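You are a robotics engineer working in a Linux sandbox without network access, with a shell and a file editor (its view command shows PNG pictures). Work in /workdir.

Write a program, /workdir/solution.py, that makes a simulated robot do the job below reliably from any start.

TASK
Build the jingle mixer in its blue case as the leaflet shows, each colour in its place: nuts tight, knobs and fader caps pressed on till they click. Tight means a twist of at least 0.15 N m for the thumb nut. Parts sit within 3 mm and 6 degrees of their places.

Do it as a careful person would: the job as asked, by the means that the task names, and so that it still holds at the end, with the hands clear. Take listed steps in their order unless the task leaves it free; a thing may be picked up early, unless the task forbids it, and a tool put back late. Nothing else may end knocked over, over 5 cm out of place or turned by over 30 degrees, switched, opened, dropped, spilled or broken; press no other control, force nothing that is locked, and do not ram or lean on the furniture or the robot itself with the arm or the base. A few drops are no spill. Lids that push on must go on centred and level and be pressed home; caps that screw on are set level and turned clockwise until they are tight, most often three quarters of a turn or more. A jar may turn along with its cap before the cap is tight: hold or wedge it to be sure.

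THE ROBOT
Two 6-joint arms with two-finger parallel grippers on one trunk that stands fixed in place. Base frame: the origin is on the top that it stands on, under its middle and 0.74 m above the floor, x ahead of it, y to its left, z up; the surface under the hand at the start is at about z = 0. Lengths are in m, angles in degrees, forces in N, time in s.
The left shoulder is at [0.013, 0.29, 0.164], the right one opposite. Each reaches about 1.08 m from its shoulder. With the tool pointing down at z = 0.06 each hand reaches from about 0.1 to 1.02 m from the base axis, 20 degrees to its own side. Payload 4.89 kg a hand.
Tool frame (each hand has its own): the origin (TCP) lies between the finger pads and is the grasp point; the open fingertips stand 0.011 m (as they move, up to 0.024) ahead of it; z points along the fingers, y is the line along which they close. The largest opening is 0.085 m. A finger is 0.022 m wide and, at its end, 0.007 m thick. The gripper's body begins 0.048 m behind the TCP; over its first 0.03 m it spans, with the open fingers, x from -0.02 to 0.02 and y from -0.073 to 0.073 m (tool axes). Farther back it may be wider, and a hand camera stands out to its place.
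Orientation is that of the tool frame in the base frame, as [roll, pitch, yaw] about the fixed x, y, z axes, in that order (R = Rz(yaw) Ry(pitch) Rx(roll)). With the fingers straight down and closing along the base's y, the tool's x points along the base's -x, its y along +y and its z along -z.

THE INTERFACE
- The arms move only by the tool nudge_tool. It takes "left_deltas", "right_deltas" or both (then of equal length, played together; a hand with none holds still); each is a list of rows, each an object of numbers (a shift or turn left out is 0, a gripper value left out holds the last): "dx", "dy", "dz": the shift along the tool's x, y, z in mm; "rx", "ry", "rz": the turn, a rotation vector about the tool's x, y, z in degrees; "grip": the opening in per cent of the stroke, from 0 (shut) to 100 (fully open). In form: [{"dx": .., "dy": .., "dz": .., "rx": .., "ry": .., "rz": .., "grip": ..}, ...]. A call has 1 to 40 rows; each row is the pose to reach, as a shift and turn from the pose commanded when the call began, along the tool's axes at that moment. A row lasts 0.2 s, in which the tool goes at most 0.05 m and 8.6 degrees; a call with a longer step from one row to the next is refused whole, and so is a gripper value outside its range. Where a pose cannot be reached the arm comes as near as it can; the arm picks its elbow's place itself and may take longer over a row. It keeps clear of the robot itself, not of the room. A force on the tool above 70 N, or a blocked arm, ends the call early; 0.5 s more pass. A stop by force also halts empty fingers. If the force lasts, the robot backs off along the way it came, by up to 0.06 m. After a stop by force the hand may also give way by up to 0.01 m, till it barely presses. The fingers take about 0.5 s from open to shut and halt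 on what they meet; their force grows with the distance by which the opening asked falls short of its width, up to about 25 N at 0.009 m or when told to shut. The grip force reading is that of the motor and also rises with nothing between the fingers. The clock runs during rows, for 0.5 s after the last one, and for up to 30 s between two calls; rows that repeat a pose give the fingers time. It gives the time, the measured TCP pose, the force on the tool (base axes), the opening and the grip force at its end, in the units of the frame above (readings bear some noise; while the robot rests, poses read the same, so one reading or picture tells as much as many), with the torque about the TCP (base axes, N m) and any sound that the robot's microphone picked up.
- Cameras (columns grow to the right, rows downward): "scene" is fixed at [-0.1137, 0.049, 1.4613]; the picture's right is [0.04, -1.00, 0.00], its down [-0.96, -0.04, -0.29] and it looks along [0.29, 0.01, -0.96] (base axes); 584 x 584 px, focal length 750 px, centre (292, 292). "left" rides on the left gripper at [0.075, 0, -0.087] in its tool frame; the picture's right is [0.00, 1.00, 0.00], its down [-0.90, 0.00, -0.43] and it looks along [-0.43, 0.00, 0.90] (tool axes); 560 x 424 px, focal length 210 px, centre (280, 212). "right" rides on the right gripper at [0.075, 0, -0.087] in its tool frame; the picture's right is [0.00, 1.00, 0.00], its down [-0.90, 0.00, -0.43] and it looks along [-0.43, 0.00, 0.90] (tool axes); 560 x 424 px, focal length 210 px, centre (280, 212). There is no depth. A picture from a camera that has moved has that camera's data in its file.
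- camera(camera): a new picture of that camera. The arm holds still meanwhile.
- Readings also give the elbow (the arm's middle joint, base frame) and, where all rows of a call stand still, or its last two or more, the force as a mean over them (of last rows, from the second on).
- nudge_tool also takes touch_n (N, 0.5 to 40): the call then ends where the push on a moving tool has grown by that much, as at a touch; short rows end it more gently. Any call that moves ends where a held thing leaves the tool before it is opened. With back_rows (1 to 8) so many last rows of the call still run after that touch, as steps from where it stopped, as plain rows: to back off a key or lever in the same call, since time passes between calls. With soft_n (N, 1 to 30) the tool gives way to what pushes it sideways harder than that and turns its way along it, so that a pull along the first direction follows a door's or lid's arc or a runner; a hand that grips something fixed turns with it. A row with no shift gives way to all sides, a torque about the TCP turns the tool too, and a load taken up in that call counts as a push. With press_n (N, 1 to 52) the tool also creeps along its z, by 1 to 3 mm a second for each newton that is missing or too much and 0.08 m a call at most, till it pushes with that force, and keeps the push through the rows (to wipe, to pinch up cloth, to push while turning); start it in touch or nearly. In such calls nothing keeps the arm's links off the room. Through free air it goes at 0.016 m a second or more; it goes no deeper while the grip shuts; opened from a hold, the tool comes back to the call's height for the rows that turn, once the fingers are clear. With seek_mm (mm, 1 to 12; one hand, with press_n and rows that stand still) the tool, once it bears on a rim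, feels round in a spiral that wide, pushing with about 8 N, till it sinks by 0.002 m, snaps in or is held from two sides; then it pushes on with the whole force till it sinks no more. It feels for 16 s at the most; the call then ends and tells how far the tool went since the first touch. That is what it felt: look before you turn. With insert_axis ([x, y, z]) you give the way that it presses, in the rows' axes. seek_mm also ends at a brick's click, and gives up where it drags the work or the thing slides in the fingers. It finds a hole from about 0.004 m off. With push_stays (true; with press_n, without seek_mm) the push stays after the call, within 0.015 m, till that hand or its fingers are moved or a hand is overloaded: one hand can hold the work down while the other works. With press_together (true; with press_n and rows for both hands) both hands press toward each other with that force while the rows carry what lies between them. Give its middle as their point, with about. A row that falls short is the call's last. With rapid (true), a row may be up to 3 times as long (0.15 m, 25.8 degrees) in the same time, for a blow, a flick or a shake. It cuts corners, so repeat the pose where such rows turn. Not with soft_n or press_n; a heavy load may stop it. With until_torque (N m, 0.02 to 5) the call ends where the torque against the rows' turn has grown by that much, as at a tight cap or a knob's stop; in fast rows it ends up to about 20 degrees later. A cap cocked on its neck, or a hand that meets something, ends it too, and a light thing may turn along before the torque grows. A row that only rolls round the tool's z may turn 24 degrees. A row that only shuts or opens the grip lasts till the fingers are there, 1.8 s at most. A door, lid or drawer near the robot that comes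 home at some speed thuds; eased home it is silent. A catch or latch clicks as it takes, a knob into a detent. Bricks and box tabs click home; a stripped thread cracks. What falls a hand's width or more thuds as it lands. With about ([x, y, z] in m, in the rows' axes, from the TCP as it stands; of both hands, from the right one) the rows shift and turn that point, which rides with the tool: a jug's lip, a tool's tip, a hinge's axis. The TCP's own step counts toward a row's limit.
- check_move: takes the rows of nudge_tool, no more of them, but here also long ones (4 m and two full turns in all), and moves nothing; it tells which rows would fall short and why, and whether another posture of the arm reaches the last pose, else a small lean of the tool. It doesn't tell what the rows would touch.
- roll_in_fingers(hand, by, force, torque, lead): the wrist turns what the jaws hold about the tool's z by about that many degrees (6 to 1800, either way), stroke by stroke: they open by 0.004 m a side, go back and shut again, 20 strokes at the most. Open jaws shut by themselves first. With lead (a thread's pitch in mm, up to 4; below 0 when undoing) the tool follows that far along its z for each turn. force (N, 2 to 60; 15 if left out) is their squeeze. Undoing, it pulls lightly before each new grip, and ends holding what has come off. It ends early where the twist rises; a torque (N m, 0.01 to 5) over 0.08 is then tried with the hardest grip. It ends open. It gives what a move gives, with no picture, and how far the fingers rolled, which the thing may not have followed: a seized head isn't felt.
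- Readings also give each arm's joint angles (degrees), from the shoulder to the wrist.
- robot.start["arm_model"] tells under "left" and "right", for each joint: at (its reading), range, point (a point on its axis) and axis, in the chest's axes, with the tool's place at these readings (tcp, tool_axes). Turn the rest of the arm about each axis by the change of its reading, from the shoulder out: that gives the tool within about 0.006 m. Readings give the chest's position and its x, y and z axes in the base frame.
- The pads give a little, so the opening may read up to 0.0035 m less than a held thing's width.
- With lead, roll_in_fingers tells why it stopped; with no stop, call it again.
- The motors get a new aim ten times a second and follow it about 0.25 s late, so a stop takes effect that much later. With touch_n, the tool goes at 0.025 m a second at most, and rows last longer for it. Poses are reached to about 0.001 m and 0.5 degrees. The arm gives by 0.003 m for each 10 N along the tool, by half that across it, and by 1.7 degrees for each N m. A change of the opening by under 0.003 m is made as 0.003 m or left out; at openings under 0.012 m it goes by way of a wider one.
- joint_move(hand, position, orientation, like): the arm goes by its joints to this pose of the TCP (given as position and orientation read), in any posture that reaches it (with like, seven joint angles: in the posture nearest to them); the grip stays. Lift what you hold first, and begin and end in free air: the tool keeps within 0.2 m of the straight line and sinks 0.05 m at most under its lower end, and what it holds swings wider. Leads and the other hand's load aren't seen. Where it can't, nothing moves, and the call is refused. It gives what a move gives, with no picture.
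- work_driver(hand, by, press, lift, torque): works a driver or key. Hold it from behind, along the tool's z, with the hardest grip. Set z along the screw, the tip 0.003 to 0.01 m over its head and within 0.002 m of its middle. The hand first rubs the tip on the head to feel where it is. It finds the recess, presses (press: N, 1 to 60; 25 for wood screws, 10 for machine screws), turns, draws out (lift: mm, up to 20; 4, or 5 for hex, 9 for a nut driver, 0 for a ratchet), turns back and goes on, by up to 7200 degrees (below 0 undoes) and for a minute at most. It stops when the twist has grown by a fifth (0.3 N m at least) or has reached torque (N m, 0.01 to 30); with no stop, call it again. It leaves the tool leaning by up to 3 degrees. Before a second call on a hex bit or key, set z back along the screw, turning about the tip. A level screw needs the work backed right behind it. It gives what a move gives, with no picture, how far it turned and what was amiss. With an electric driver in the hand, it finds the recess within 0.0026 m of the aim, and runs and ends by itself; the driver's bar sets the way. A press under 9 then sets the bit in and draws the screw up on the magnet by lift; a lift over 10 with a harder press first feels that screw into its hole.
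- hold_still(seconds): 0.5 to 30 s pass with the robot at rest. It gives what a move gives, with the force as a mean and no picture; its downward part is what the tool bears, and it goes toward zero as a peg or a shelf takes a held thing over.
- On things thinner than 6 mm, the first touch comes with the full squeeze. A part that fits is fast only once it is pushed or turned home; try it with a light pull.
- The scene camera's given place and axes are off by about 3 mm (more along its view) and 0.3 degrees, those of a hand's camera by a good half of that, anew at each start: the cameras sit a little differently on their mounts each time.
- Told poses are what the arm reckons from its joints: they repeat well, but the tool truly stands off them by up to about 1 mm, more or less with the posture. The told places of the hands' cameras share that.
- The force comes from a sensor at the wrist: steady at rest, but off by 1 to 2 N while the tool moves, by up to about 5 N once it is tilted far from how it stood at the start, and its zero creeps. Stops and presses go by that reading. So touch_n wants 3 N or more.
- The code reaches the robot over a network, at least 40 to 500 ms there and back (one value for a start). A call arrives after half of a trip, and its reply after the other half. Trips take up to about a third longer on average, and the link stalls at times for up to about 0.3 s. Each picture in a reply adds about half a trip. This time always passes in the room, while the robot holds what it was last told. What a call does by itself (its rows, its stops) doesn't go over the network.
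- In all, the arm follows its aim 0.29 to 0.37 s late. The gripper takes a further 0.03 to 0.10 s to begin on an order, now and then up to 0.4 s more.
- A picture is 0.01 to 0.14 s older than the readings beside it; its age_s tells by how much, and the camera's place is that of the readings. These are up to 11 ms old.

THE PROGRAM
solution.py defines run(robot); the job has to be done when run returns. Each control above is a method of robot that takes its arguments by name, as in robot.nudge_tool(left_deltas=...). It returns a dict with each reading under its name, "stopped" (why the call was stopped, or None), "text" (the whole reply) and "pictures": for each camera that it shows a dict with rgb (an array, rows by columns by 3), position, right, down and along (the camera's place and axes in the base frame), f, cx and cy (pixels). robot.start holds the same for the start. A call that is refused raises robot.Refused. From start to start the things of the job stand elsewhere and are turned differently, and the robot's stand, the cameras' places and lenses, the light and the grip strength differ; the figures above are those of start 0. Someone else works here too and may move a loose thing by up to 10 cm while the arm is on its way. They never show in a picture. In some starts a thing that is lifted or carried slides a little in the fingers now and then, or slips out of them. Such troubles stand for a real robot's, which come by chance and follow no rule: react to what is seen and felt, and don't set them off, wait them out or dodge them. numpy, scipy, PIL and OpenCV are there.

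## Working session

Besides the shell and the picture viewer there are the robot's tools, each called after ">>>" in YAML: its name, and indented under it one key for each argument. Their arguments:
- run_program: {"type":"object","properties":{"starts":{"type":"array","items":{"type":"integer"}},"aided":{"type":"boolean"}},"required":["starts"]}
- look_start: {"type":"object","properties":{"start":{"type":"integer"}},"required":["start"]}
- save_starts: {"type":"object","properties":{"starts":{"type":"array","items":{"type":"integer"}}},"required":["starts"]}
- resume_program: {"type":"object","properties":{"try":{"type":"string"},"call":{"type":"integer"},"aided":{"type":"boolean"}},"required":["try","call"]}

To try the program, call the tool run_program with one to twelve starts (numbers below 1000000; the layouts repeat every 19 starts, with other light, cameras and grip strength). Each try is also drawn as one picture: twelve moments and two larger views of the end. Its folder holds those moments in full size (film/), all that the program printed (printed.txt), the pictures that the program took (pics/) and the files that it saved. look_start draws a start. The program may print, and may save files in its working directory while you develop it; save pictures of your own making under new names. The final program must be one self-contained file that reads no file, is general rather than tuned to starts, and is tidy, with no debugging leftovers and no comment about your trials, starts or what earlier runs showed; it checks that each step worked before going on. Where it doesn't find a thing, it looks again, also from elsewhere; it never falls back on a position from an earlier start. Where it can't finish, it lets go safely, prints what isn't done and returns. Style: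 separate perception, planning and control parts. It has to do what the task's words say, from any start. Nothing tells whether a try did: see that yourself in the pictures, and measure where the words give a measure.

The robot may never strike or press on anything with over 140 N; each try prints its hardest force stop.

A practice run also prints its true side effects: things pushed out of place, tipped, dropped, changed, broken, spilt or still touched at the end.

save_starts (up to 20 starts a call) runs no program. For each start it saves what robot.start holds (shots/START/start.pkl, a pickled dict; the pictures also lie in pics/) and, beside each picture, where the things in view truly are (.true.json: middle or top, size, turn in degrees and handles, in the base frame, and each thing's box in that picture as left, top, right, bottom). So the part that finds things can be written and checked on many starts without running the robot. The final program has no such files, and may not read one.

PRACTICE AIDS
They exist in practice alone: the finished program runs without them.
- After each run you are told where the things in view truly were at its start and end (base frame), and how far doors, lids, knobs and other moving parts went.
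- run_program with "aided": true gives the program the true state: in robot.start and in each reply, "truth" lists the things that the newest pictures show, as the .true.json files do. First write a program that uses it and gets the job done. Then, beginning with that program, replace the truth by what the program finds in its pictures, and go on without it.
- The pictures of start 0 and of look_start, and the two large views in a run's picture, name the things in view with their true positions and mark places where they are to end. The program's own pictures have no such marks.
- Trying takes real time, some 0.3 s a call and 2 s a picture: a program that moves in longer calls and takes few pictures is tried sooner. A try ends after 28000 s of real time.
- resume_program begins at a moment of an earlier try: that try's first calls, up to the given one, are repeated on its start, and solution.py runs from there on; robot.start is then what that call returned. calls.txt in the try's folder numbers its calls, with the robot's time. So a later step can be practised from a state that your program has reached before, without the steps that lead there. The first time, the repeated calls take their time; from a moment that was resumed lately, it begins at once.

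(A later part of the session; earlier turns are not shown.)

View /workdir/runs/042_start152/film.png

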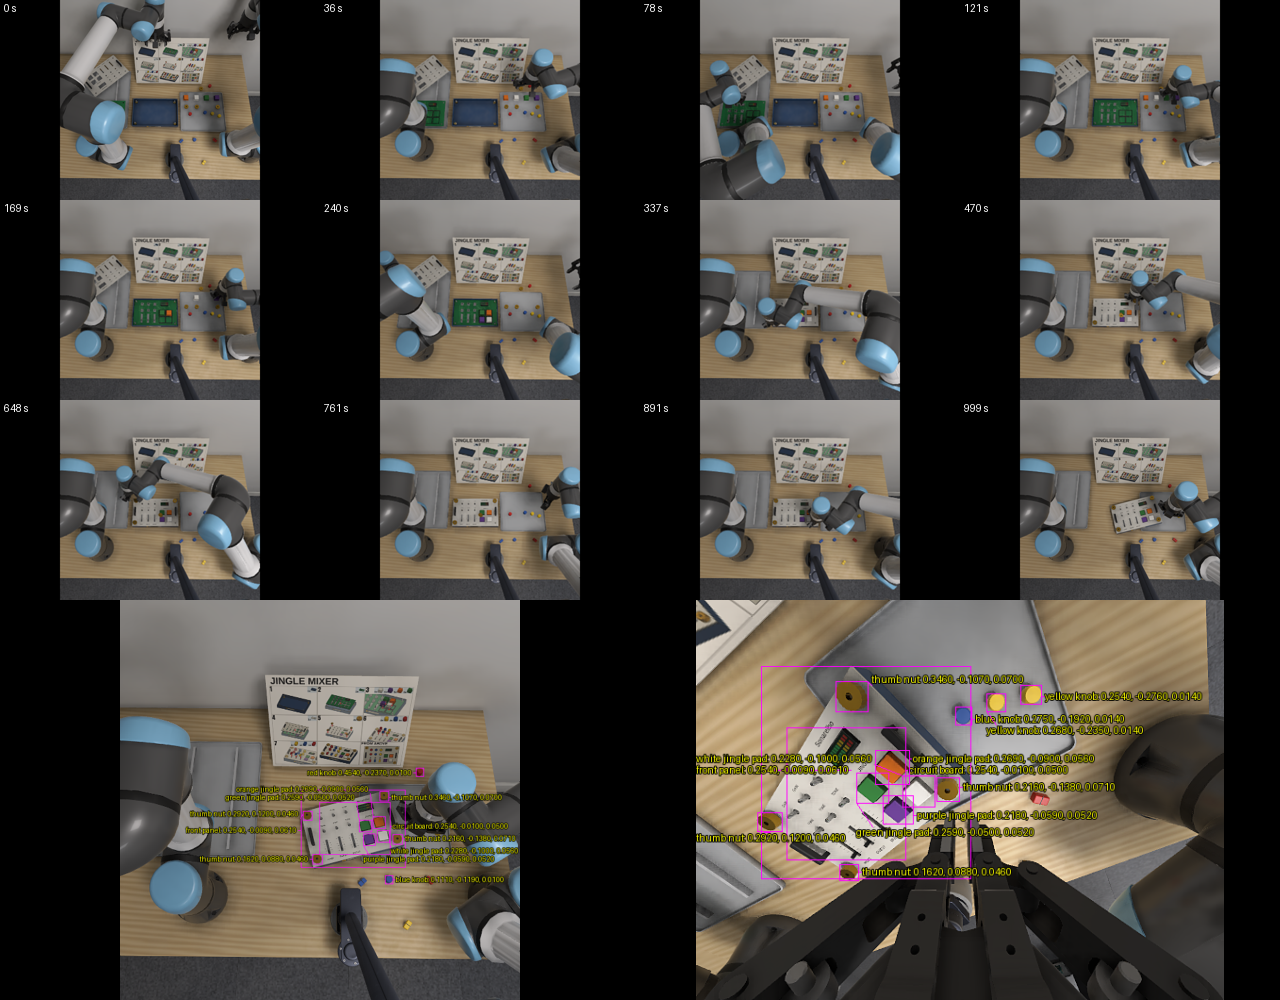

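```bash
cd /workdir && cat dev/p4a_control.py dev/p4b_skills.py
```

```text
# ======================================================================================
# Control
# ======================================================================================

class Rig:
    """The robot, with its newest readings and the number of clicks that it has heard."""

    def __init__(self, robot):
        self.robot = robot
        self.readings = robot.start
        self.clicks = 0
        self.left, self.right = Arm(self, "left"), Arm(self, "right")

    def call(self, control, **arguments):
        try:
            self.readings = getattr(self.robot, control)(**arguments)
        except self.robot.Refused as refusal:
            raise Setback(f"the robot refused a move: {refusal}") from refusal
        self.clicks += any(line.startswith("heard") and ("snap" in line or "click" in line)
                           for line in self.readings["text"].splitlines())
        return self.readings


class Arm:
    """One arm with its gripper and camera. aim is the pose that it was last told to reach."""

    def __init__(self, rig, side):
        self.rig, self.side = rig, side
        self.reach = Reach(rig.robot.start["arm_model"][side])
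        self.aim = self.pose
        self.mount = np.zeros(6)

    def reading(self, name):
        return np.array(self.rig.readings[f"{self.side}_{name}"], float)

    @property
    def pose(self):
        axes = Rotation.from_euler("xyz", self.reading("orientation"), degrees=True)
        return Pose(1000 * self.reading("position"), axes.as_matrix())

    @property
    def opening(self):
        return 1000 * float(self.reading("gripper_width"))

    def look(self):
        picture = self.rig.robot.camera(camera=self.side)["pictures"][self.side]
        return View(picture, self.opening, self.mount)

    def rows(self, path, grip=None):
        rows = []
        for pose in path:
            step = self.aim.inverse() @ pose
            row = dict(zip(("dx", "dy", "dz", "rx", "ry", "rz"), map(float, (*step.p, *rotation_vector(step.R)))))
            rows.append(row if grip is None else {**row, "grip": float(100 * grip / OPEN)})
        return rows

    def reaches(self, *poses, grip=None):
        rows = self.rows(self.reach.path([self.aim, *poses], 120, 45), grip)
        try:
            return "fall short" not in self.rig.robot.check_move(**{f"{self.side}_deltas": rows})["text"]
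        except self.rig.robot.Refused:
            return False

    def nudge(self, rows, end, **options):
        """Runs rows that lead to the pose `end`. Returns why they were stopped, or None."""
        reply = self.rig.call("nudge_tool", **{f"{self.side}_deltas": rows}, **options)
        stop = reply["stopped"] or ("out of reach" if "out of reach" in reply["text"] else None)
        self.aim = self.pose if stop or "press_n" in options else end
        return stop

    def follow(self, path, grip=None, **options):
        """Runs the path, one pose a row. Returns why it was stopped, or None."""
        stop = None
        while path and not stop:
            count = next((i for i, pose in enumerate(path) if i == 40 or self.aim.angle(pose) > 170), len(path))
            stop = self.nudge(self.rows(path[:count], grip), path[count - 1], **options)
            path = path[count:]
        return stop

    def glide(self, path, grip=None):
        """Runs a path through free air and comes to rest."""
        stop = self.follow(path + path[-1:], grip)
        if stop:
            raise Setback(f"the {self.side} arm was stopped: {stop}")
        if self.aim.distance(self.pose) > 0.9 or self.aim.angle(self.pose) > 0.45:
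            self.aim = self.pose

    def move(self, *poses, step=40.0, turn=8.0, grip=None, about=(0, 0, 0)):
        self.glide(self.reach.path([self.aim, *poses], step, turn, about), grip)

    def line_up(self, pose):
        """Moves to a pose near by, and makes up for what the arm then misses it by."""
        self.move(pose, step=8, turn=3)
        miss = (self.pose.p - pose.p) * (1, 1, 0)
        if norm(miss) > 0.6:
            self.aim = self.pose
            self.move(pose.raised(2), pose.shifted(miss / 2))
            self.aim = pose

    def feel(self, pose, step, grip=None):
        """Moves towards the pose till something is touched. Tells whether it was."""
        return bool(self.follow(self.reach.path([self.aim, pose], step, 4), grip, touch_n=4.5))

    def press(self, force, rows=3, **options):
        self.follow([self.aim] * rows, press_n=force, insert_axis=(-UP @ self.aim.R).tolist(), **options)

    def grip(self, opening):
        self.follow([self.aim] * 2, min(opening, OPEN))

    def roll(self, angle, step, sink=0.0, openings=None, **options):
        """Turns clockwise about the fingers' own axis, with the grip set to two openings before and after."""
        count = max(1, math.ceil(abs(angle) / step))
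        rows = [{"rz": float(angle * k / count), "dz": float(sink * k / count)} for k in range(1, count + 1)]
        if openings:
            before, after = ({"grip": float(100 * opening / OPEN)} for opening in openings)
            rows = [before, *rows, {**rows[-1], **after}]
        return self.nudge(rows, self.aim @ Pose.flat(0, 0, sink, angle), **options)


class Worker:
    """What both arms can do."""

    def __init__(self, arm, bench):
        self.arm, self.bench = arm, bench
        self.planner = Planner(bench, arm.reach, [arm.rig.left.reach.base, arm.rig.right.reach.base])
        self.view = None

    def rise(self, z=CARRY_Z, grip=None):
        if self.arm.aim.p[2] < z - 1:
            self.arm.move(self.planner.obstacles().above(self.arm.aim, z), step=20, grip=grip)

    def search(self, thing, viewpoints, heights=(None,)):
        """Looks for a large thing from one viewpoint after another."""
        for viewpoint in viewpoints:
            self.arm.move(viewpoint, grip=OPEN)
            self.view = self.arm.look()
            for z in heights:
                pose = thing.find(self.view, z)
                if pose:
                    return pose
        raise Setback(f"the {thing.name} was not found")

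    def calibrate(self):
        """Finds the case, and from it how the camera sits on this hand. Returns the case's pose."""
        side = -np.sign(self.arm.reach.base[1])
        case = self.search(CASE, CASE_VIEWPOINTS)
        views = []
        for offset, yaw, pitch in (((0, -60 * side, 200), 0, 0), ((0, 0, 130), -60 * side, 0), ((0, 0, 130), 0, -20),
                                   ((-30, 40 * side, 120), 0, 20), ((0, 0, 130), 100 * side, 0)):
            self.arm.move(hand_pose(case.at_height(0).p + offset, yaw, pitch))
            views.append(self.arm.look())
        mount, case = calibrate_mount(views, CASE.edges, case)
        if not all(CASE.refine(view, case) for view in views):
            raise Setback("the case moved while it was measured")
        self.arm.mount = mount
        return case


CASE_VIEWPOINTS = [hand_pose(point) for point in ((330, 70, 260), (330, -20, 280), (330, 160, 280), (260, 70, 300))]
PLATE_VIEWPOINTS = [(90, 340, 240), (270, 340, 280), (170, 340, 320), (130, 480, 300), (270, 480, 300), (90, 200, 300)]
SAGS = [(0, 0, 0), (6, 0, 0), (-6, 0, 0)] + [(0, side * angle, 0) for angle in (7, 15, 24) for side in (-1, 1)]


class PlateLayer(Worker):
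    """Lays the board and the panel on the studs, with the left arm.

    `hold` is a held plate's pose in the hand's axes, and `trail` the poses by which it has come."""

    def __init__(self, arm, bench):
        super().__init__(arm, bench)
        self.hold = None
        self.trail = []

    def come(self):
        self.arm.move(hand_pose((380, 400, max(self.arm.aim.p[2], 250))), grip=OPEN)

    def park(self):
        self.rise(150)
        self.come()
        self.arm.move(hand_pose((193, 840, 350), 60))

    def find(self, plate):
        offsets = PLATE_VIEWPOINTS[plate is PANEL_PLATE:] + PLATE_VIEWPOINTS[:1]
        viewpoints = [hand_pose(self.bench.deck.p + offset) for offset in offsets] + CASE_VIEWPOINTS[:1]
        return self.search(plate.thing, viewpoints, (RACK_Z, 3, 42))

    def choose_grip(self, plate, pose):
        for grip in self.planner.plate_grips(plate, pose, self.arm.aim):
            if self.arm.reaches(*plate_approach(pose @ grip), pose @ grip):
                return grip
        raise Setback(f"the {plate.thing.name} cannot be carried from where it lies")

    def pick(self, plate):
        arm = self.arm
        pose = self.find(plate)
        grip = self.choose_grip(plate, pose)
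        arm.move(*plate_approach(pose @ grip), grip=plate.width + 18)
        pose = plate.thing.track(arm.look(), pose)
        if not pose:
            raise Setback(f"the {plate.thing.name} is no longer where it was")
        hand = pose @ grip
        arm.move(backed(hand, 28), step=15)
        if arm.feel(backed(hand, 4 * plate.fingertips_down), 5):
            raise Setback(f"the fingers met something over the {plate.thing.name}")
        if plate.fingertips_down:
            arm.feel(backed(hand, -2), 1)
        arm.grip(0)
        self.hold, self.trail = arm.pose.inverse() @ pose, self.planner.plate_lift(pose)
        self.check_grip(plate)
        self.carry(*self.trail, step=8)

    def check_grip(self, plate):
        if abs(self.arm.opening - plate.width) > 3.5:
            raise Setback(f"the {plate.thing.name} is not in the fingers")

    def measure_hold(self, plate):
        """Sees how the plate hangs in the fingers now. Returns its pose."""
        self.check_grip(plate)
        view, guess = self.arm.look(), self.arm.pose @ self.hold
        fits = (fit_edges([view], plate.thing.edges, self.arm.pose @ Pose((0, 0, 0), rotation(sag)) @ self.hold, FREE,
                          (12, 8, 5, 3, 2, 1.5))
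                for sag in SAGS)
        pose = next((fit.pose for fit in fits if plate.thing.trusts(fit)), None) or plate.thing.find(view, guess.p[2])
        if not pose:
            raise Setback(f"the {plate.thing.name} has slid in the fingers")
        self.hold = self.arm.pose.inverse() @ pose
        return pose

    def bring(self, plate):
        """Carries the plate to beside the case."""
        start = self.measure_hold(plate).levelled().at_height(PLATE_CARRY_Z)
        plan = self.planner.plate_route(start, self.bench.deck, self.hold)
        if not plan:
            raise Setback(f"there is no way to the case with the {plate.thing.name}")
        self.carry(*plan[0])
        self.trail += plan[0]

    def carry(self, *poses, step=22.0, turn=6.0):
        self.arm.move(*(pose @ self.hold.inverse() for pose in poses), step=step, turn=turn, about=self.hold.p)

    def lay(self, plate, case):
        """Lowers the plate on the studs. Tells whether it went down; if not, it is lifted again."""
        arm = self.arm
        self.carry(case.raised(PLATE_CARRY_Z))
        self.measure_hold(plate)
        self.carry(case.raised(SHAFT_Z + 10), step=8, turn=3)
        self.measure_hold(plate)
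        arm.line_up(case.raised(SHAFT_Z + 6) @ self.hold.inverse())
        for attempt in range(3):
            if attempt:
                arm.press(8, seek_mm=2 + attempt)
            arm.feel(arm.aim.raised(plate.z - 2.5 - (arm.pose @ self.hold).p[2]), 2)
            pose = self.measure_hold(plate)
            if plate.lies_flat(pose):
                return True
        arm.move(arm.aim.raised(PLATE_CARRY_Z - pose.p[2]), step=6)
        return False

    def release(self):
        self.arm.grip(self.arm.opening + 12)
        self.hold = None
        self.rise(130)

    def is_laid(self, plate, case):
        for offset in ((40, 0, 150), (20, 30, 180)):
            self.arm.move(hand_pose(case.p + offset), grip=OPEN)
            pose = plate.thing.track(self.arm.look(), case.raised(plate.z))
            if pose and plate.lies_flat(pose) and pose.angle(case) < 5:
                return True
        return False

    def find_case(self):
        """The case's pose, or None if it is covered. With the board in, the mean of both, as the panel fits both."""
        try:
            case = self.search(CASE, [hand_pose(self.bench.deck.p + (40, 0, 170)), *CASE_VIEWPOINTS]).at_height(0)
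        except Setback:
            return None
        board = self.bench.top is BOARD and LAID_BOARD.refine(self.view, case.raised(BOARD_Z))
        if board:
            return Pose.flat(*(case.p + board.p)[:2] / 2, 0, case.yaw + wrap(board.yaw - case.yaw) / 2)
        return case

    def let_go(self):
        """Takes what the hand may still hold back to where it came from."""
        if self.hold and self.arm.opening > 3:
            pose = self.arm.pose @ self.hold
            self.carry(pose.at_height(PLATE_CARRY_Z), *reversed(self.trail), step=15, turn=4)
            self.arm.feel(self.trail[0].at_height(0) @ self.hold.inverse(), 3)
        if self.hold:
            self.release()
        self.rise(130)


PART_VIEWPOINTS = [((90, -270, 200), 0), ((-30, -230, 190), 0), ((-130, -200, 190), 90),
                   ((170, -400, 200), 0), ((-220, -230, 200), 120), ((30, -380, 170), 60), ((0, -440, 170), 180),
                   ((-110, -60, 170), 90), ((70, -170, 150), -40), ((-80, -260, 150), 160), ((20, -260, 140), 90),
                   ((30, 0, 170), 0), ((-110, 110, 170), 90), ((30, 180, 200), 60)]
NUT_OPENING = 33.0


class Fitter(Worker):
    """Fetches the small parts and fits them, with the right arm. `held` is a part in the hand's axes."""

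    def __init__(self, arm, bench):
        super().__init__(arm, bench)
        self.held = self.grasp = None
        self.strength = 25.0
        self.misses = []

    def travel(self, goal, *further, grip=None):
        """Goes up, across and down to the goal, if it and the further poses can be reached. Tells whether."""
        arm = self.arm
        routes = itertools.islice(self.planner.routes(arm.aim, goal, grip or arm.opening), 3)
        route = next((route for route in routes if arm.reaches(*route, goal, *further, grip=grip)), None)
        if route:
            legs = (([arm.aim, route[0]], 20), (route, 42), ([route[-1], goal], 16))
            arm.glide([pose for poses, step in legs for pose in arm.reach.path(poses, step, 8.2)], grip)
        return route is not None

    def park(self):
        """Waits aside, with the camera on the case."""
        self.rise()
        self.arm.move(hand_pose((self.bench.deck.p[0] + 50, -200, 200), 40), hand_pose((380, -380, 260), 100, 20),
                      grip=OPEN)

    def read_leaflet(self):
        x, y, _ = self.bench.deck.p
        self.bench.leaflet = self.search(LEAFLET, [hand_pose((x + dx, y + dy, 220), 0, 30)
                                                   for dx, dy in ((40, -130), (0, -60), (20, -220), (0, 40))])
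        for offset in ((-65, 0, 75), (-50, 25, 80), (-80, -30, 90)):
            self.arm.move(hand_pose(self.bench.leaflet(PLAN_MIDDLE) + offset, 0, 30))
            view = self.arm.look()
            self.bench.leaflet = LEAFLET.track(view, self.bench.leaflet) or self.bench.leaflet
            plan = read_plan(view, self.bench.leaflet)
            if plan:
                return plan
        raise Setback("the colours in the leaflet could not be read")

    def views_round(self, viewpoints):
        """Looks at the loose parts from one viewpoint after another."""
        for offset, yaw in viewpoints:
            viewpoint = hand_pose(self.bench.deck.p + offset, yaw)
            outward = unit(np.r_[viewpoint.p[:2] - self.arm.reach.base, 0])
            if self.travel(viewpoint.shifted(outward * max(20 - self.arm.reach.slack(viewpoint), 0)), grip=OPEN):
                view = self.arm.look()
                tray = self.bench.tray
                tray = tray and TRAY.refine(view, tray) or TRAY.find(view) or tray
                self.bench.tray = tray and tray.at_height(0)
                yield self.bench.note_parts(view)

    def survey(self):
        list(self.views_round(PART_VIEWPOINTS[:3]))

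    def find_deck(self):
        """Looks at the mixer from above."""
        self.travel(hand_pose(self.bench.deck.p + (40, 0, 150)), grip=OPEN)
        self.view = self.arm.look()
        if not self.bench.note_deck(self.view):
            thing, z = (PANEL, PANEL_Z) if self.bench.top is PANEL else (CASE, RIM_Z)
            self.bench.deck = self.search(thing, CASE_VIEWPOINTS, (z,)).levelled().at_height(0)

    def take_stock(self):
        """Looks at the mixer, and at what may have fallen on it or beside it."""
        self.find_deck()
        self.bench.note_parts(self.view)

    def locate(self, kind, colour):
        views = self.views_round(PART_VIEWPOINTS)
        while not self.bench.stock(kind, colour):
            if next(views, None) is None:
                raise Setback(f"no {colour} {kind.name} was found")
        return max(self.bench.stock(kind, colour),
                   key=lambda part: part.quality - part.toppled - part.pose.distance(self.arm.aim) / 900)

    def keeps_missing(self, hand, allowed=1):
        return sum(hand.distance(miss) < 8 and hand.angle(miss) < 10 for miss in self.misses) > allowed

    def approach(self, kind, colour):
        """Brings the hand over a part of this sort. Returns the part, as seen from near by, and its grasp."""
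        for _ in range(6):
            part = self.locate(kind, colour)
            if part.toppled and any(self.travel(pose, grip=45) for pose in self.planner.viewpoints(part)):
                self.bench.note_parts(self.arm.look())
                part = self.locate(kind, colour)
            grasp = next((grasp for grasp in self.planner.grasps(part) if not self.keeps_missing(grasp.hand)
                          and self.travel(backed(grasp.hand, 42), grasp.hand, grip=max(grasp.opening, 45))), None)
            if grasp and part.toppled:
                return part, grasp
            if grasp:
                seen = [other for other in self.bench.note_parts(self.arm.look())
                        if (other.kind, other.colour) == (kind, colour) and norm(other.middle - part.middle) < 10]
                for other in seen:
                    for better in self.planner.grasps(other):
                        if (better.hand.angle(grasp.hand) < 25 and not self.keeps_missing(better.hand)
                                and self.arm.reaches(better.hand, grip=better.opening)):
                            return other, better
                self.misses.append(grasp.hand)
            self.bench.forget(part)
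        raise Setback(f"the hand could not get at a {colour} {kind.name}")

    def pick(self, kind, colour):
        """Takes up a part. Tells whether it sits in the fingers so that it can be fitted."""
        arm = self.arm
        part, grasp = self.approach(kind, colour)
        self.misses.append(grasp.hand)
        arm.move(backed(grasp.hand, kind.height), step=15, grip=grasp.opening)
        self.bench.forget(part)
        if arm.feel(grasp.hand, 5) and arm.pose.distance(grasp.hand) > 2:
            raise Setback(f"the fingers met something beside the {kind.name}")
        arm.grip(0)
        if abs(arm.opening - grasp.width) > grasp.leeway:
            raise Setback(f"the fingers missed the {kind.name}")
        self.misses.clear()
        self.strength = float(arm.reading("finger_force"))
        miss = grasp.hand.inverse()(part.middle) - arm.pose.inverse()(part.middle)
        self.held, self.grasp = replace(part, pose=grasp.hold.shifted(miss * (-1, 0, -1))), grasp
        return grasp.direct

    def put_down(self):
        """Stands the held part on a free spot."""
        arm, part = self.arm, self.held
        for rest in self.planner.rests(part, arm.aim, self.grasp.rest_pitch):
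            if not self.keeps_missing(rest, 0) and self.travel(rest.raised(35), rest):
                arm.feel(rest.raised(-8), 3.5)
                if arm.pose.p[2] < rest.p[2] + 11:
                    self.bench.loose.append(part.placed(rest))
                    return self.release(12)
                self.misses.append(rest)
        raise Setback(f"there is no free spot for the {part.kind.name}")

    def release(self, play):
        self.arm.grip(self.arm.opening + play)
        self.held = None
        self.rise()

    def let_go(self):
        if self.held and self.arm.opening > 8:
            self.put_down()
        else:
            self.release(8)

    def offer(self, place):
        """Carries the held part over its place and lowers it till it bears."""
        arm, bench = self.arm, self.bench
        drop = ENTRY_Z[place.kind] - SEAT_Z[place.kind]

        def hand(turn):
            return bench.seat(place, turn) @ self.held.pose.inverse()

        turn = next((turn for turn in self.planner.turns(place, self.held.pose)
                     if self.travel(hand(turn).raised(drop + 16), hand(turn))), None)
        if turn is None:
            raise Setback(f"the place of the {place.kind.name} is out of reach")
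        view = arm.look()
        if abs(held_shift(view.within(arm.pose), self.held)) > 2.7 and place.attempts % 3:
            raise Setback(f"the {place.kind.name} has slid in the fingers")
        if not bench.note_deck(view):
            raise Setback("the mixer is no longer where it was")
        arm.line_up(hand(turn).raised(drop + 6))
        arm.feel(hand(turn).raised(-2), 1.7 if drop < 9 else 2.2)

    def foot_height(self):
        return (self.arm.pose @ self.held.pose).p[2]

    def sink(self, z, force, least_drop):
        """Presses, and then feels round, till the held part's foot is below z or has dropped. Tells whether."""
        z = max(z, self.foot_height() - least_drop)
        self.arm.press(force, rows=5)
        if self.foot_height() > z:
            self.arm.press(force, seek_mm=3)
        return self.foot_height() <= z

    def seat_pad(self):
        """A pad that will not sink may be in already, and low in the fingers. It is let go, and the camera tells."""
        self.sink(SEAT_Z[PAD] + 1.5, 7, 2.6)
        self.release(5)

    def press_on(self, place):
        """Presses a knob or cap on till it clicks; from above, if it only slides in the fingers."""
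        arm, clicks = self.arm, self.arm.rig.clicks
        if not self.sink(ENTRY_Z[place.kind] - 4, 10, 5) and arm.rig.clicks == clicks:
            raise Setback(f"the {place.kind.name} did not go on")
        if arm.rig.clicks == clicks:
            arm.press(25, rows=5)
        top = (arm.pose @ self.held.pose).at_height(SEAT_Z[place.kind] + place.kind.height)
        self.release(8)
        if arm.rig.clicks == clicks:
            hand = Pose(top.p + TIP * UP, arm.aim.R)
            arm.move(hand.raised(14), step=10, grip=0)
            arm.feel(hand.raised(-2), 2.5)
            arm.press(32, rows=7)
            is_home = arm.pose.p[2] < hand.p[2] + 0.5
            self.rise(grip=45)
            if arm.rig.clicks == clicks and not is_home:
                raise Setback(f"the {place.kind.name} did not click")

    def squeeze(self, force):
        """The opening to ask for, to grip a nut with about this force."""
        return NUT.size[0] - 9 * force / self.strength

    def screw_down(self):
        """Runs the held nut down in light, quick strokes, then tries it and nips it up with a firm grip."""
        arm = self.arm
        if not self.sink(STUD_Z - 1.5, 8, 2.2) or self.foot_height() < SEAT_Z[NUT] + 1:
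            raise Setback("the nut did not go on its stud")
        lowest = self.planner.lowest_spin(arm.pose, NUT_OPENING)

        def regrip(roll, force):
            sink = min(arm.pose.p[2] - lowest - 0.9, 0)
            arm.roll(arm.reach.roll(arm.pose) - roll, 23.8, sink, (NUT_OPENING, self.squeeze(force)))
            if abs(arm.opening - NUT.size[0]) > 1.6:
                self.release(14)
                raise Setback("the nut is not on its stud")

        arm.grip(self.squeeze(15))
        for _ in range(14):
            angle = arm.reach.roll(arm.pose) + ROLL_LIMIT
            if arm.roll(angle, 23.8, angle / 360, until_torque=0.11):
                regrip(max(arm.reach.roll(arm.pose), -40), 30)
                if arm.roll(70, 5, until_torque=0.18):
                    arm.roll(30, 5)
                    return self.release(8)
            regrip(ROLL_LIMIT, 15)
        raise Setback("the nut did not get tight")

    def fit(self, place):
        place.attempts += 1
        for _ in range(6):
            if self.pick(place.kind, place.colour):
                break
            self.put_down()
        else:
            raise Setback(f"the {place.kind.name} could not be gripped squarely")
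        self.offer(place)
        if place.kind is PAD:
            self.seat_pad()
        elif place.kind is NUT:
            self.screw_down()
        else:
            self.press_on(place)
        self.confirm(place)

    def confirm(self, place):
        """Looks whether the part sits in its place; if it does not seem to, also from other sides."""
        for yaw in (None, 0, 90, 170):
            if yaw is None or self.travel(hand_pose(self.bench.seat(place).at_height(CARRY_Z).p, yaw), grip=OPEN):
                view = self.arm.look()
                if self.bench.note_deck(view) and self.bench.note_place(view, place):
                    return
        raise Setback(f"the {place.kind.name} does not sit in its place")
```

```bash
cd /workdir && cat dev/p5_job.py dev/p1_common.py dev/p2c_bench.py; cat dev/dbg.py dev/mk.sh
```

```text
# ======================================================================================
# The job
# ======================================================================================

class Job:
    """The leaflet's steps, in their order."""

    def __init__(self, robot):
        self.rig, self.bench = Rig(robot), Bench()
        self.layer = PlateLayer(self.rig.left, self.bench)
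        self.fitter = Fitter(self.rig.right, self.bench)

    def steps(self):
        return [("reading the leaflet and finding the parts", self.prepare),
                ("the circuit board", lambda: self.lay(BOARD_PLATE)),
                ("the jingle pads", lambda: self.fit_all(PAD)),
                ("the front panel", lambda: self.lay(PANEL_PLATE)),
                ("the thumb nuts", lambda: self.fit_all(NUT)),
                ("the knobs", lambda: self.fit_all(KNOB)),
                ("the fader caps", lambda: self.fit_all(CAP))]

    @staticmethod
    def persist(action, *remedies, attempts=6):
        """Does the action; after a setback, first the remedies and then the action again."""
        for attempt in range(attempts):
            try:
                for remedy in remedies if attempt else ():
                    remedy()
                return action()
            except Setback as setback:
                print(f"Setback: {setback}.")
                if attempt == attempts - 1:
                    raise

    def prepare(self):
        for worker in (self.layer, self.fitter):
            worker.rise(345)
        self.layer.park()
        self.rig.right.move(hand_pose((330, -150, 345)))
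        self.bench.deck = self.persist(self.fitter.calibrate, attempts=3)
        plan = {NUT: NUT.colours * len(STUDS), **self.persist(self.fitter.read_leaflet, attempts=2)}
        self.bench.places = [Place(kind, colour, spot)
                             for kind, spots in ((PAD, FRAMES), (NUT, STUDS), (KNOB, SHAFTS), (CAP, LEVERS))
                             for spot, colour in zip(spots, plan[kind])]
        self.persist(self.fitter.survey, attempts=2)

    def lay(self, plate):
        self.fitter.park()
        self.layer.come()
        if plate is BOARD_PLATE:
            self.persist(self.layer.calibrate, attempts=3)
        self.persist(lambda: self.try_to_lay(plate), self.layer.let_go)
        self.bench.top = plate.thing
        self.layer.park()
        self.persist(self.fitter.find_deck, attempts=2)

    def try_to_lay(self, plate):
        """The left hand measures the case. While it fetches the plate, the right one watches that the case stays."""
        layer, bench = self.layer, self.bench
        case = layer.find_case()
        bench.deck = case or bench.deck
        before = case and CASE.track(self.rig.right.look(), case, FLAT)
        layer.pick(plate)
        layer.bring(plate)
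        after = case and CASE.track(self.rig.right.look(), before or case, FLAT)
        if not after or after.distance(before or case) > (2 if before else 6) or after.angle(case) > 2:
            self.fitter.find_deck()
            self.fitter.park()
        case = bench.deck
        if not (layer.lay(plate, case) or layer.lay(plate, case)):
            raise Setback(f"the {plate.thing.name} did not go down on the studs")
        layer.release()
        if not layer.is_laid(plate, case):
            raise Setback(f"the {plate.thing.name} does not lie flat in its place")

    def fit_all(self, kind):
        for place in self.bench.places:
            if place.kind is kind:
                self.persist(lambda: self.fitter.fit(place), self.fitter.let_go, self.fitter.take_stock)

    def withdraw(self):
        for action in (self.fitter.let_go, self.layer.let_go, lambda: self.fitter.rise(200)):
            try:
                action()
            except Setback as setback:
                print(f"While letting go: {setback}.")


def run(robot):
    job = Job(robot)
    steps = job.steps()
    try:
        while steps:
            steps[0][1]()
            steps.pop(0)
        print("The mixer is built.")
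    except Setback as setback:
        print(f"Stopped, because {setback}. Not done: {'; '.join(name for name, _ in steps)}.")
    finally:
        job.withdraw()
"""Builds the jingle mixer in its blue case, as the leaflet beside it shows.

The file has five parts: measures, perception, planning, control and the job itself.
Lengths are in mm and angles in degrees. The case, the board and the panel share one set of
axes: u along the long side, v away from the FRONT wall, z up.
"""
import copy
import itertools
import math
from dataclasses import dataclass, replace

import cv2
import numpy as np
from scipy import fft
from scipy.ndimage import map_coordinates
from scipy.optimize import least_squares, linear_sum_assignment
from scipy.spatial.transform import Rotation

# ======================================================================================
# Measures and geometry
# ======================================================================================

UP = np.array([0.0, 0.0, 1.0])

CASE_SIZE, RIM_Z = (270.0, 170.0), 33.8
BOARD_SIZE, BOARD_Z = (259.0, 159.0), 22.4
PANEL_SIZE, PANEL_Z = (270.0, 170.0), 37.1
RACK_Z = 18.5
STUDS, STUD_Z = [(-117.0, -67.0), (117.0, 67.0), (-117.0, 67.0), (117.0, -67.0)], 46.0
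COLUMNS = (-80.0, -42.0, -4.0)
SHAFTS, SHAFT_Z = [(u, v) for v in (50.0, 10.0) for u in COLUMNS], 50.5
LEVERS, LEVER_Z = [(u, -52.0) for u in COLUMNS], 47.0
SLOT_V = -38.0
FRAMES = [(40.0, -4.0), (82.0, -4.0), (40.0, -46.0), (82.0, -46.0)]
METER = (55.0, 50.0)
HANDLE_U, HANDLE_SIZE = 119.0, (9.0, 50.0, 22.0)
TRAY_SIZE, TRAY_RIM_Z, TRAY_FLOOR_Z = (270.0, 250.0), 12.0, 4.0
LEAFLET_SIZE, STAND_DEPTH = (420.0, 300.0), 210.0
PLAN_MIDDLE, PLAN_SCALE = (134.3, 45.6, 0.0), 0.4013


def rotation(vector):
    return Rotation.from_rotvec(np.asarray(vector, float), degrees=True).as_matrix()


def rotation_vector(matrix):
    return Rotation.from_matrix(matrix).as_rotvec(degrees=True)


def turn_z(angle):
    c, s = math.cos(math.radians(angle)), math.sin(math.radians(angle))
    return np.array([[c, -s, 0.0], [s, c, 0.0], [0.0, 0.0, 1.0]])


def wrap(angle, period=360.0):
    return (angle + period / 2) % period - period / 2


def norm(vector):
    return np.linalg.norm(vector, axis=-1)


def unit(vector):
    return vector / np.maximum(norm(vector), 1e-9)[..., None]


class Pose:
    """A frame: its origin p and its axes R (as columns)."""

    def __init__(self, p, R=None):
        self.p = np.array(p, float)
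        self.R = np.eye(3) if R is None else np.array(R, float)

    @staticmethod
    def flat(x, y, z, yaw=0.0):
        return Pose((x, y, z), turn_z(yaw))

    def __matmul__(self, other):
        return Pose(self.p + self.R @ other.p, self.R @ other.R)

    def __call__(self, points):
        return np.asarray(points, float) @ self.R.T + self.p

    def inverse(self):
        return Pose(-self.R.T @ self.p, self.R.T)

    def shifted(self, shift):
        return Pose(self.p + shift, self.R)

    def raised(self, height):
        return self.shifted(height * UP)

    def at_height(self, z):
        return self.raised(z - self.p[2])

    def nudged(self, step):
        """Shifted by step[:3] and turned about its origin by step[3:], both in the outer axes."""
        return Pose(self.p + step[:3], rotation(step[3:]) @ self.R)

    def levelled(self):
        return Pose.flat(*self.p, self.yaw)

    def distance(self, other):
        return norm(self.p - other.p)

    def angle(self, other):
        return norm(rotation_vector(self.R.T @ other.R))

    @property
    def yaw(self):
        return math.degrees(math.atan2(self.R[1, 0], self.R[0, 0]))

    @property
    def tilt(self):
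        return math.degrees(math.acos(np.clip(self.R[2, 2], -1, 1)))


@dataclass
class Block:
    """A box or an upright cylinder, placed by the middle of its foot."""
    pose: Pose
    size: tuple
    is_round: bool = False


class Setback(Exception):
    """A step did not go as planned."""


LEAFLET_LEAN = Pose((0, 0, 0), rotation((60, 0, 0)))

# ======================================================================================
# Perception: what is known of the bench
# ======================================================================================

SEAT_Z = {PAD: BOARD_Z, NUT: PANEL_Z + 0.2, KNOB: PANEL_Z + 1, CAP: PANEL_Z + 1}
ENTRY_Z = {PAD: BOARD_Z + 3.5, NUT: STUD_Z, KNOB: SHAFT_Z, CAP: LEVER_Z}


@dataclass(eq=False)
class Place:
    """Where a small part belongs. Once it is filled, `offset` is how far from there the part was seen."""
    kind: Kind
    colour: str
    spot: tuple
    filled: bool = False
    offset: tuple = (0.0, 0.0)
    attempts: int = 0


class Bench:
    """The poses of the things, as the right hand's camera last saw them.

    `top` is the uppermost of case, board and panel so far, and `deck` its frame, set down on the table."""

    def __init__(self):
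        self.top = CASE
        self.deck = self.tray = self.leaflet = None
        self.places, self.loose = [], []

    def support(self, point):
        """The height on which a part would stand there, or None where none can."""
        def over(frame, size):
            return frame is not None and (abs(frame.inverse()(point)[:2]) < np.divide(size, 2)).all()

        if over(self.leaflet.levelled() @ Pose.flat(0, 300, 0), (LEAFLET_SIZE[0], 600)):
            return None
        if over(self.deck, CASE_SIZE):
            return PANEL_Z if self.top is PANEL else BOARD_Z
        return TRAY_FLOOR_Z if over(self.tray, TRAY_SIZE) else 0.0

    def seat(self, place, turn=0.0):
        """A place's pose. The panel has play on the studs and shafts; the parts that are on them show how it lies."""
        guide = {NUT: NUT, KNOB: KNOB, CAP: KNOB}.get(place.kind)
        offsets = [other.offset for other in self.places if other.filled and other.kind is guide]
        spot = place.spot + np.sum([(0, 0), *offsets], 0) / (len(offsets) + 0.5)
        return self.deck @ Pose.flat(*spot, SEAT_Z[place.kind], turn)

    def fitted(self):
        return [Part(place.kind, place.colour, self.seat(place)) for place in self.places if place.filled]

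    def note_parts(self, view, reach=400.0):
        """Brings the list of loose parts up to date. Returns those that this view shows."""
        near = [part for part in self.loose if part.pose.distance(view.pose) < 0.7 * reach
                and view.shows(silhouette(view, part.kind, part.pose)).all()]
        seen = [part for part in spot_parts(view, self.support, near) if part.pose.distance(view.pose) < reach
                and all(norm((part.middle - other.middle)[:2]) > 18 for other in self.fitted())]
        self.loose = seen + [part for part in self.loose if (part not in near or has_colour(view, part))
                             and all(norm(part.middle - other.middle) > 14 for other in seen)]
        return seen

    def forget(self, part):
        self.loose = [other for other in self.loose if other is not part]

    def stock(self, kind, colour):
        return [part for part in self.loose if (part.kind, part.colour) == (kind, colour)]

    def note_deck(self, view):
        """Measures the uppermost plate anew. Tells whether it is still about where it was."""
        thing, z = {CASE: (CASE, 0), BOARD: (LAID_BOARD, BOARD_Z), PANEL: (PANEL, PANEL_Z)}[self.top]
        pose = thing.refine(view, self.deck.raised(z))
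        if pose:
            self.deck = pose.at_height(0)
        return pose is not None

    def note_place(self, view, place):
        """Marks the place as filled if the view shows its part in it. Tells whether it does."""
        seat = self.seat(place)
        part = fit_part(view, place.kind, place.colour, seat)
        if part.quality < 0.45 or part.pose.distance(seat) > 3 or part.pose.angle(seat) > 5:
            return False
        place.filled, place.offset = True, self.deck.inverse()(part.pose.p)[:2] - place.spot
        return True



import pickle, time
np.set_printoptions(suppress=True, linewidth=200, precision=2)
_STD = ('t:', 'head pan', 'left_', 'right_', 'chest', 'left joints', 'right joints')
_N = [0]; _T0 = time.time()
_LOG = open('log.txt', 'w')
def log(*a): print(*a, file=_LOG, flush=True)
def ps(p): return f'{p.p.round(1)} yaw {p.yaw:.2f} tilt {p.tilt:.2f}'
def hs(p): return f'{p.p.round(1)} yaw {hand_yaw(p):.1f} lean {np.degrees(p.R[:2,2]).round(1)}'
class _Spy:
    def __init__(s, robot):
        s._r = robot; s.start = robot.start; s.Refused = robot.Refused; s.last = robot.start; s.truth = []
        if 'left_position' not in s.start: s.start = robot.hold_still(seconds=0.5); _N[0] += 1
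        if 'arm_model' not in s.start:
            s.start = dict(s.start, arm_model={h: dict(point=[[.06, k*.42, 0]]+[[.5, k*(.42-.1336), 0]]*6, axis=[[0, 1, 0]]*7) for h, k in (('left', 1), ('right', -1))})
    def __getattr__(s, name):
        def f(**kw):
            _N[0] += 1
            r = getattr(s._r, name)(**kw)
            if name == 'camera':
                c = kw['camera']; s.truth = r.get('truth', [])
                m = getattr(_RIG[0], c).mount if c != 'scene' else None
                pickle.dump(dict(r, read={k: v for k, v in s.last.items() if k not in ('pictures', 'truth')}, mount=m), open(f'v{_N[0]:03d}.pkl', 'wb'))
                log(_N[0], 'camera', c)
            elif name == 'check_move': log(_N[0], 'check', r['text'][:110])
            else:
                s.last = r
                h = kw.get('hand') or ('left' if 'left_deltas' in kw else 'right')
                P = Pose(1000*np.array(r[h+'_position']), Rotation.from_euler('xyz', r[h+'_orientation'], degrees=True).as_matrix())
                ex = [l.replace("the force on the tool changed by as much as was asked; the commanded pose now lies on the row's line, as far along as the tool got",'TOUCH').replace('stopped in row','stop') for l in r['text'].split('\n') if not l.startswith(_STD)]
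                log(_N[0], f"t{r['t']:.0f}/{time.time()-_T0:.0f}", h[0], name[:5], {k: v for k, v in kw.items() if 'deltas' not in k and k != 'hand'} or '', hs(P), 'F', r[h+'_force'], 'T', r[h+'_wrist_torque'], 'w', round(1000*r[h+'_gripper_width'], 1), r[h+'_finger_force'], ex or '')
            return r
        return f
_RIG = [None]
_init = Rig.__init__
def _new(s, robot): _RIG[0] = s; _init(s, _Spy(robot))
Rig.__init__ = _new
def truth(*names):
    T = [t for t in _RIG[0].robot.truth if any(n in t['name'] for n in names)]
    for t in T: log('   true', t['name'], t['centre'], t['yaw'], t['tilt'], t['foot_top_z'])
    return T
import builtins
def print(*a, **k):
    builtins.print(*a, **k)
    if 'file' not in k: log('##', *a)
def _wrap(cls, name, show):
    f = getattr(cls, name) if cls else globals()[name]
    def g(*a, **k):
        r = f(*a, **k)
        try: log('  >', name, show(a, r))
        except Exception as e: log('  > logerr', name, e)
        return r
    if cls: setattr(cls, name, g)
    else: globals()[name] = g
def _near(p):
    T = [t for t in _RIG[0].robot.truth if norm(1000*np.array(t['centre'][:2])-p[:2]) < 12]
    return [(t['name'], t['centre'][:2], t['yaw'], t['tilt'], t['foot_top_z']) for t in T]
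_wrap(None, 'calibrate_mount', lambda a, r: r[0])
def _inhand(part):
    H = _RIG[0].right.pose
    return [((H.inverse()(1000*np.array(t['centre']))-part.middle).round(1), t['tilt']) for t in _RIG[0].robot.truth if norm(H.inverse()(1000*np.array(t['centre']))-part.middle) < 16]
_wrap(None, 'held_shift', lambda a, r: (a[1].kind.name, a[1].pose.p, round(r, 1), _inhand(a[1])))
_wrap(Bench, 'note_deck', lambda a, r: (r, ps(a[0].deck)))
_wrap(Bench, 'note_parts', lambda a, r: (len(r), len(a[0].loose)))
_wrap(Bench, 'note_place', lambda a, r: (r, (lambda s: (lambda p: (p.pose.p-s.p, round(p.pose.angle(s), 1), round(p.quality, 2), _near(s.p)))(fit_part(a[1], a[2].kind, a[2].colour, s)))(a[0].seat(a[2]))))
_wrap(Fitter, 'approach', lambda a, r: (r[0].colour, r[0].kind.name, ps(r[0].pose), round(r[0].quality, 2), r[1].direct, _near(r[0].pose.p)))
_wrap(Fitter, 'offer', lambda a, r: (round(a[0].foot_height(), 1), ((a[0].arm.pose @ a[0].held.pose).p - a[0].bench.seat(a[1]).p)))
_wrap(PlateLayer, 'measure_hold', lambda a, r: (ps(r), _near(r.p)))
_wrap(Worker, 'search', lambda a, r: (a[1].name, ps(r)))
np.set_printoptions(legacy='1.25')
#!/bin/sh
cd /workdir; cat dev/p[0-9]*.py dev/dbg.py "$@" > solution.py
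```

```bash
cd /workdir && sed -n '150,576p' runs/042_start152/calls.txt | cut -c1-110 | grep -v camera | awk '{printf "%s | ", $0} END {print ""}' | cut -c1-6000
```

```text
150 230.3 s nudge_tool | 152 232.0 s check_move | 153 234.9 s nudge_tool | 155 236.6 s nudge_tool | 156 238.2 s nudge_tool | 157 240.3 s nudge_tool | 158 241.6 s nudge_tool | 159 244.3 s nudge_tool | 161 251.4 s nudge_tool | 162 253.1 s nudge_tool | 164 257.5 s nudge_tool | 166 259.2 s nudge_tool | 168 260.5 s nudge_tool | 169 263.6 s nudge_tool | 171 265.1 s nudge_tool | 172 266.7 s nudge_tool | 173 271.6 s nudge_tool | 174 272.9 s nudge_tool | 176 275.6 s nudge_tool | 177 279.3 s nudge_tool | 178 279.4 s check_move | 179 283.3 s nudge_tool | 181 283.7 s check_move | 182 287.2 s nudge_tool | 184 288.1 s check_move | 185 289.4 s nudge_tool | 186 290.7 s nudge_tool | 187 292.0 s nudge_tool | 188 292.2 s check_move | 189 295.7 s nudge_tool | 190 296.9 s nudge_tool | 191 297.1 s check_move | 192 301.0 s nudge_tool | 194 302.1 s check_move | 195 305.6 s nudge_tool | 197 306.3 s check_move | 198 307.6 s nudge_tool | 199 308.9 s nudge_tool | 200 310.2 s nudge_tool | 201 310.4 s check_move | 202 314.3 s nudge_tool | 204 315.8 s nudge_tool | 205 317.9 s nudge_tool | 206 319.6 s nudge_tool | 207 321.2 s nudge_tool | 208 323.6 s nudge_tool | 209 328.6 s nudge_tool | 210 332.1 s nudge_tool | 211 336.8 s nudge_tool | 212 340.2 s nudge_tool | 213 344.9 s nudge_tool | 214 348.4 s nudge_tool | 215 353.1 s nudge_tool | 216 356.6 s nudge_tool | 217 361.3 s nudge_tool | 218 364.8 s nudge_tool | 219 369.5 s nudge_tool | 220 373.0 s nudge_tool | 221 377.5 s nudge_tool | 222 380.4 s nudge_tool | 223 382.1 s nudge_tool | 224 384.4 s nudge_tool | 225 386.3 s nudge_tool | 226 388.0 s nudge_tool | 227 389.5 s nudge_tool |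 229 389.9 s check_move | 230 394.4 s nudge_tool | 232 395.2 s check_move | 233 396.4 s nudge_tool | 234 397.7 s nudge_tool | 235 399.0 s nudge_tool | 236 399.2 s check_move | 237 402.9 s nudge_tool | 239 404.4 s nudge_tool | 240 406.5 s nudge_tool | 241 408.2 s nudge_tool | 242 409.7 s nudge_tool | 243 411.8 s nudge_tool | 244 417.4 s nudge_tool | 245 420.8 s nudge_tool | 246 425.5 s nudge_tool | 247 429.0 s nudge_tool | 248 433.7 s nudge_tool | 249 437.2 s nudge_tool | 250 441.9 s nudge_tool | 251 445.4 s nudge_tool | 252 450.1 s nudge_tool | 253 454.0 s nudge_tool | 254 458.7 s nudge_tool | 255 462.2 s nudge_tool | 256 466.9 s nudge_tool | 257 469.6 s nudge_tool | 258 471.8 s nudge_tool | 259 473.0 s nudge_tool | 260 474.9 s nudge_tool | 261 476.2 s nudge_tool | 262 477.7 s nudge_tool | 264 478.1 s check_move | 265 481.0 s nudge_tool | 267 481.6 s check_move | 268 482.9 s nudge_tool | 269 484.1 s nudge_tool | 270 485.4 s nudge_tool | 271 485.6 s check_move | 272 489.9 s nudge_tool | 274 491.4 s nudge_tool | 275 492.7 s nudge_tool | 276 494.9 s nudge_tool | 277 496.6 s nudge_tool | 278 498.1 s nudge_tool | 279 500.2 s nudge_tool | 280 505.4 s nudge_tool | 281 510.4 s nudge_tool | 282 515.6 s nudge_tool | 283 519.0 s nudge_tool | 284 523.7 s nudge_tool | 285 527.8 s nudge_tool | 286 532.5 s nudge_tool | 287 536.0 s nudge_tool | 288 540.7 s nudge_tool | 289 544.2 s nudge_tool | 290 549.3 s nudge_tool | 291 552.8 s nudge_tool | 292 557.9 s nudge_tool | 293 561.1 s nudge_tool | 294 563.6 s nudge_tool | 295 564.7 s nudge_tool | 296 567.4 s nudge_tool | 297 568.7 s nudge_tool | 298 570.2 s nudge_tool | 300 570.5 s check_move | 301 573.8 s nudge_tool | 303 575.1 s check_move | 304 577.2 s nudge_tool | 306 578.6 s check_move | 307 581.3 s nudge_tool | 309 583.4 s check_move |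 310 586.1 s nudge_tool | 311 587.4 s nudge_tool | 312 588.7 s nudge_tool | 313 590.0 s nudge_tool | 314 592.1 s nudge_tool | 315 593.6 s nudge_tool | 316 593.7 s check_move | 317 596.8 s nudge_tool | 319 598.7 s check_move | 320 601.4 s nudge_tool | 322 602.6 s check_move | 323 604.7 s nudge_tool | 325 605.8 s check_move | 326 609.3 s nudge_tool | 328 610.2 s check_move | 329 613.7 s nudge_tool | 331 614.4 s check_move | 332 618.6 s nudge_tool | 334 620.0 s check_move | 335 622.8 s nudge_tool | 337 623.6 s check_move | 338 623.7 s check_move | 339 623.9 s check_move | 340 624.0 s check_move | 341 627.1 s nudge_tool | 343 628.4 s check_move | 344 632.9 s nudge_tool | 346 633.9 s check_move | 347 634.0 s check_move | 348 634.1 s check_move | 349 634.3 s check_move | 350 638.8 s nudge_tool | 352 639.6 s check_move | 353 643.1 s nudge_tool | 355 645.0 s check_move | 356 648.3 s nudge_tool | 358 648.9 s check_move | 359 652.6 s nudge_tool | 361 653.8 s check_move | 362 655.9 s nudge_tool | 364 657.0 s check_move | 365 660.5 s nudge_tool | 367 661.4 s check_move | 368 664.9 s nudge_tool | 370 665.5 s check_move | 371 669.8 s nudge_tool | 373 671.1 s check_move | 374 674.0 s nudge_tool | 376 674.8 s check_move | 377 674.9 s check_move | 378 675.2 s check_move | 379 675.3 s check_move | 380 678.4 s nudge_tool | 382 679.9 s check_move | 383 684.4 s nudge_tool | 385 685.4 s check_move | 386 685.5 s check_move | 387 685.6 s check_move | 388 685.8 s check_move | 389 690.3 s nudge_tool | 391 691.2 s check_move | 392 694.7 s nudge_tool | 394 696.4 s check_move | 395 699.5 s nudge_tool | 397 700.1 s check_move | 398 703.8 s nudge_tool | 400 705.0 s check_move | 401 707.1 s nudge_tool | 403 708.3 s check_move | 404 711.8 s nudge_tool | 406 712.6 s check_move | 407 716.3 s nudge_tool |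 409 717.0 s check_move | 410 721.3 s nudge_tool | 412 722.7 s check_move | 413 725.5 s nudge_tool | 415 726.3 s check_move | 416 726.4 s check_move | 417 726.5 s check_move | 418 726.7 s check_move | 419 729.8 s nudge_tool | 421 731.3 s check_move | 422 734.6 s nudge_tool | 424 735.6 s check_move | 425 739.7 s nudge_tool | 427 740.9 s check_move | 428 743.0 s nudge_tool | 430 744.1 s check_move | 431 747.6 s nudge_tool | 433 748.4 s check_move | 434 751.9 s nudge_tool | 436 752.6 s check_move | 437 756.9 s nudge_tool | 439 758.2 s check_move | 440 761.0 s nudge_tool | 442 761.8 s check_move | 443 761.9 s check_move | 444 762.1 s check_move | 445 762.2 s check_move | 446 765.3 s nudge_tool | 448 766.6 s check_move | 449 770.7 s nudge_tool | 451 773.2 s check_move | 
```

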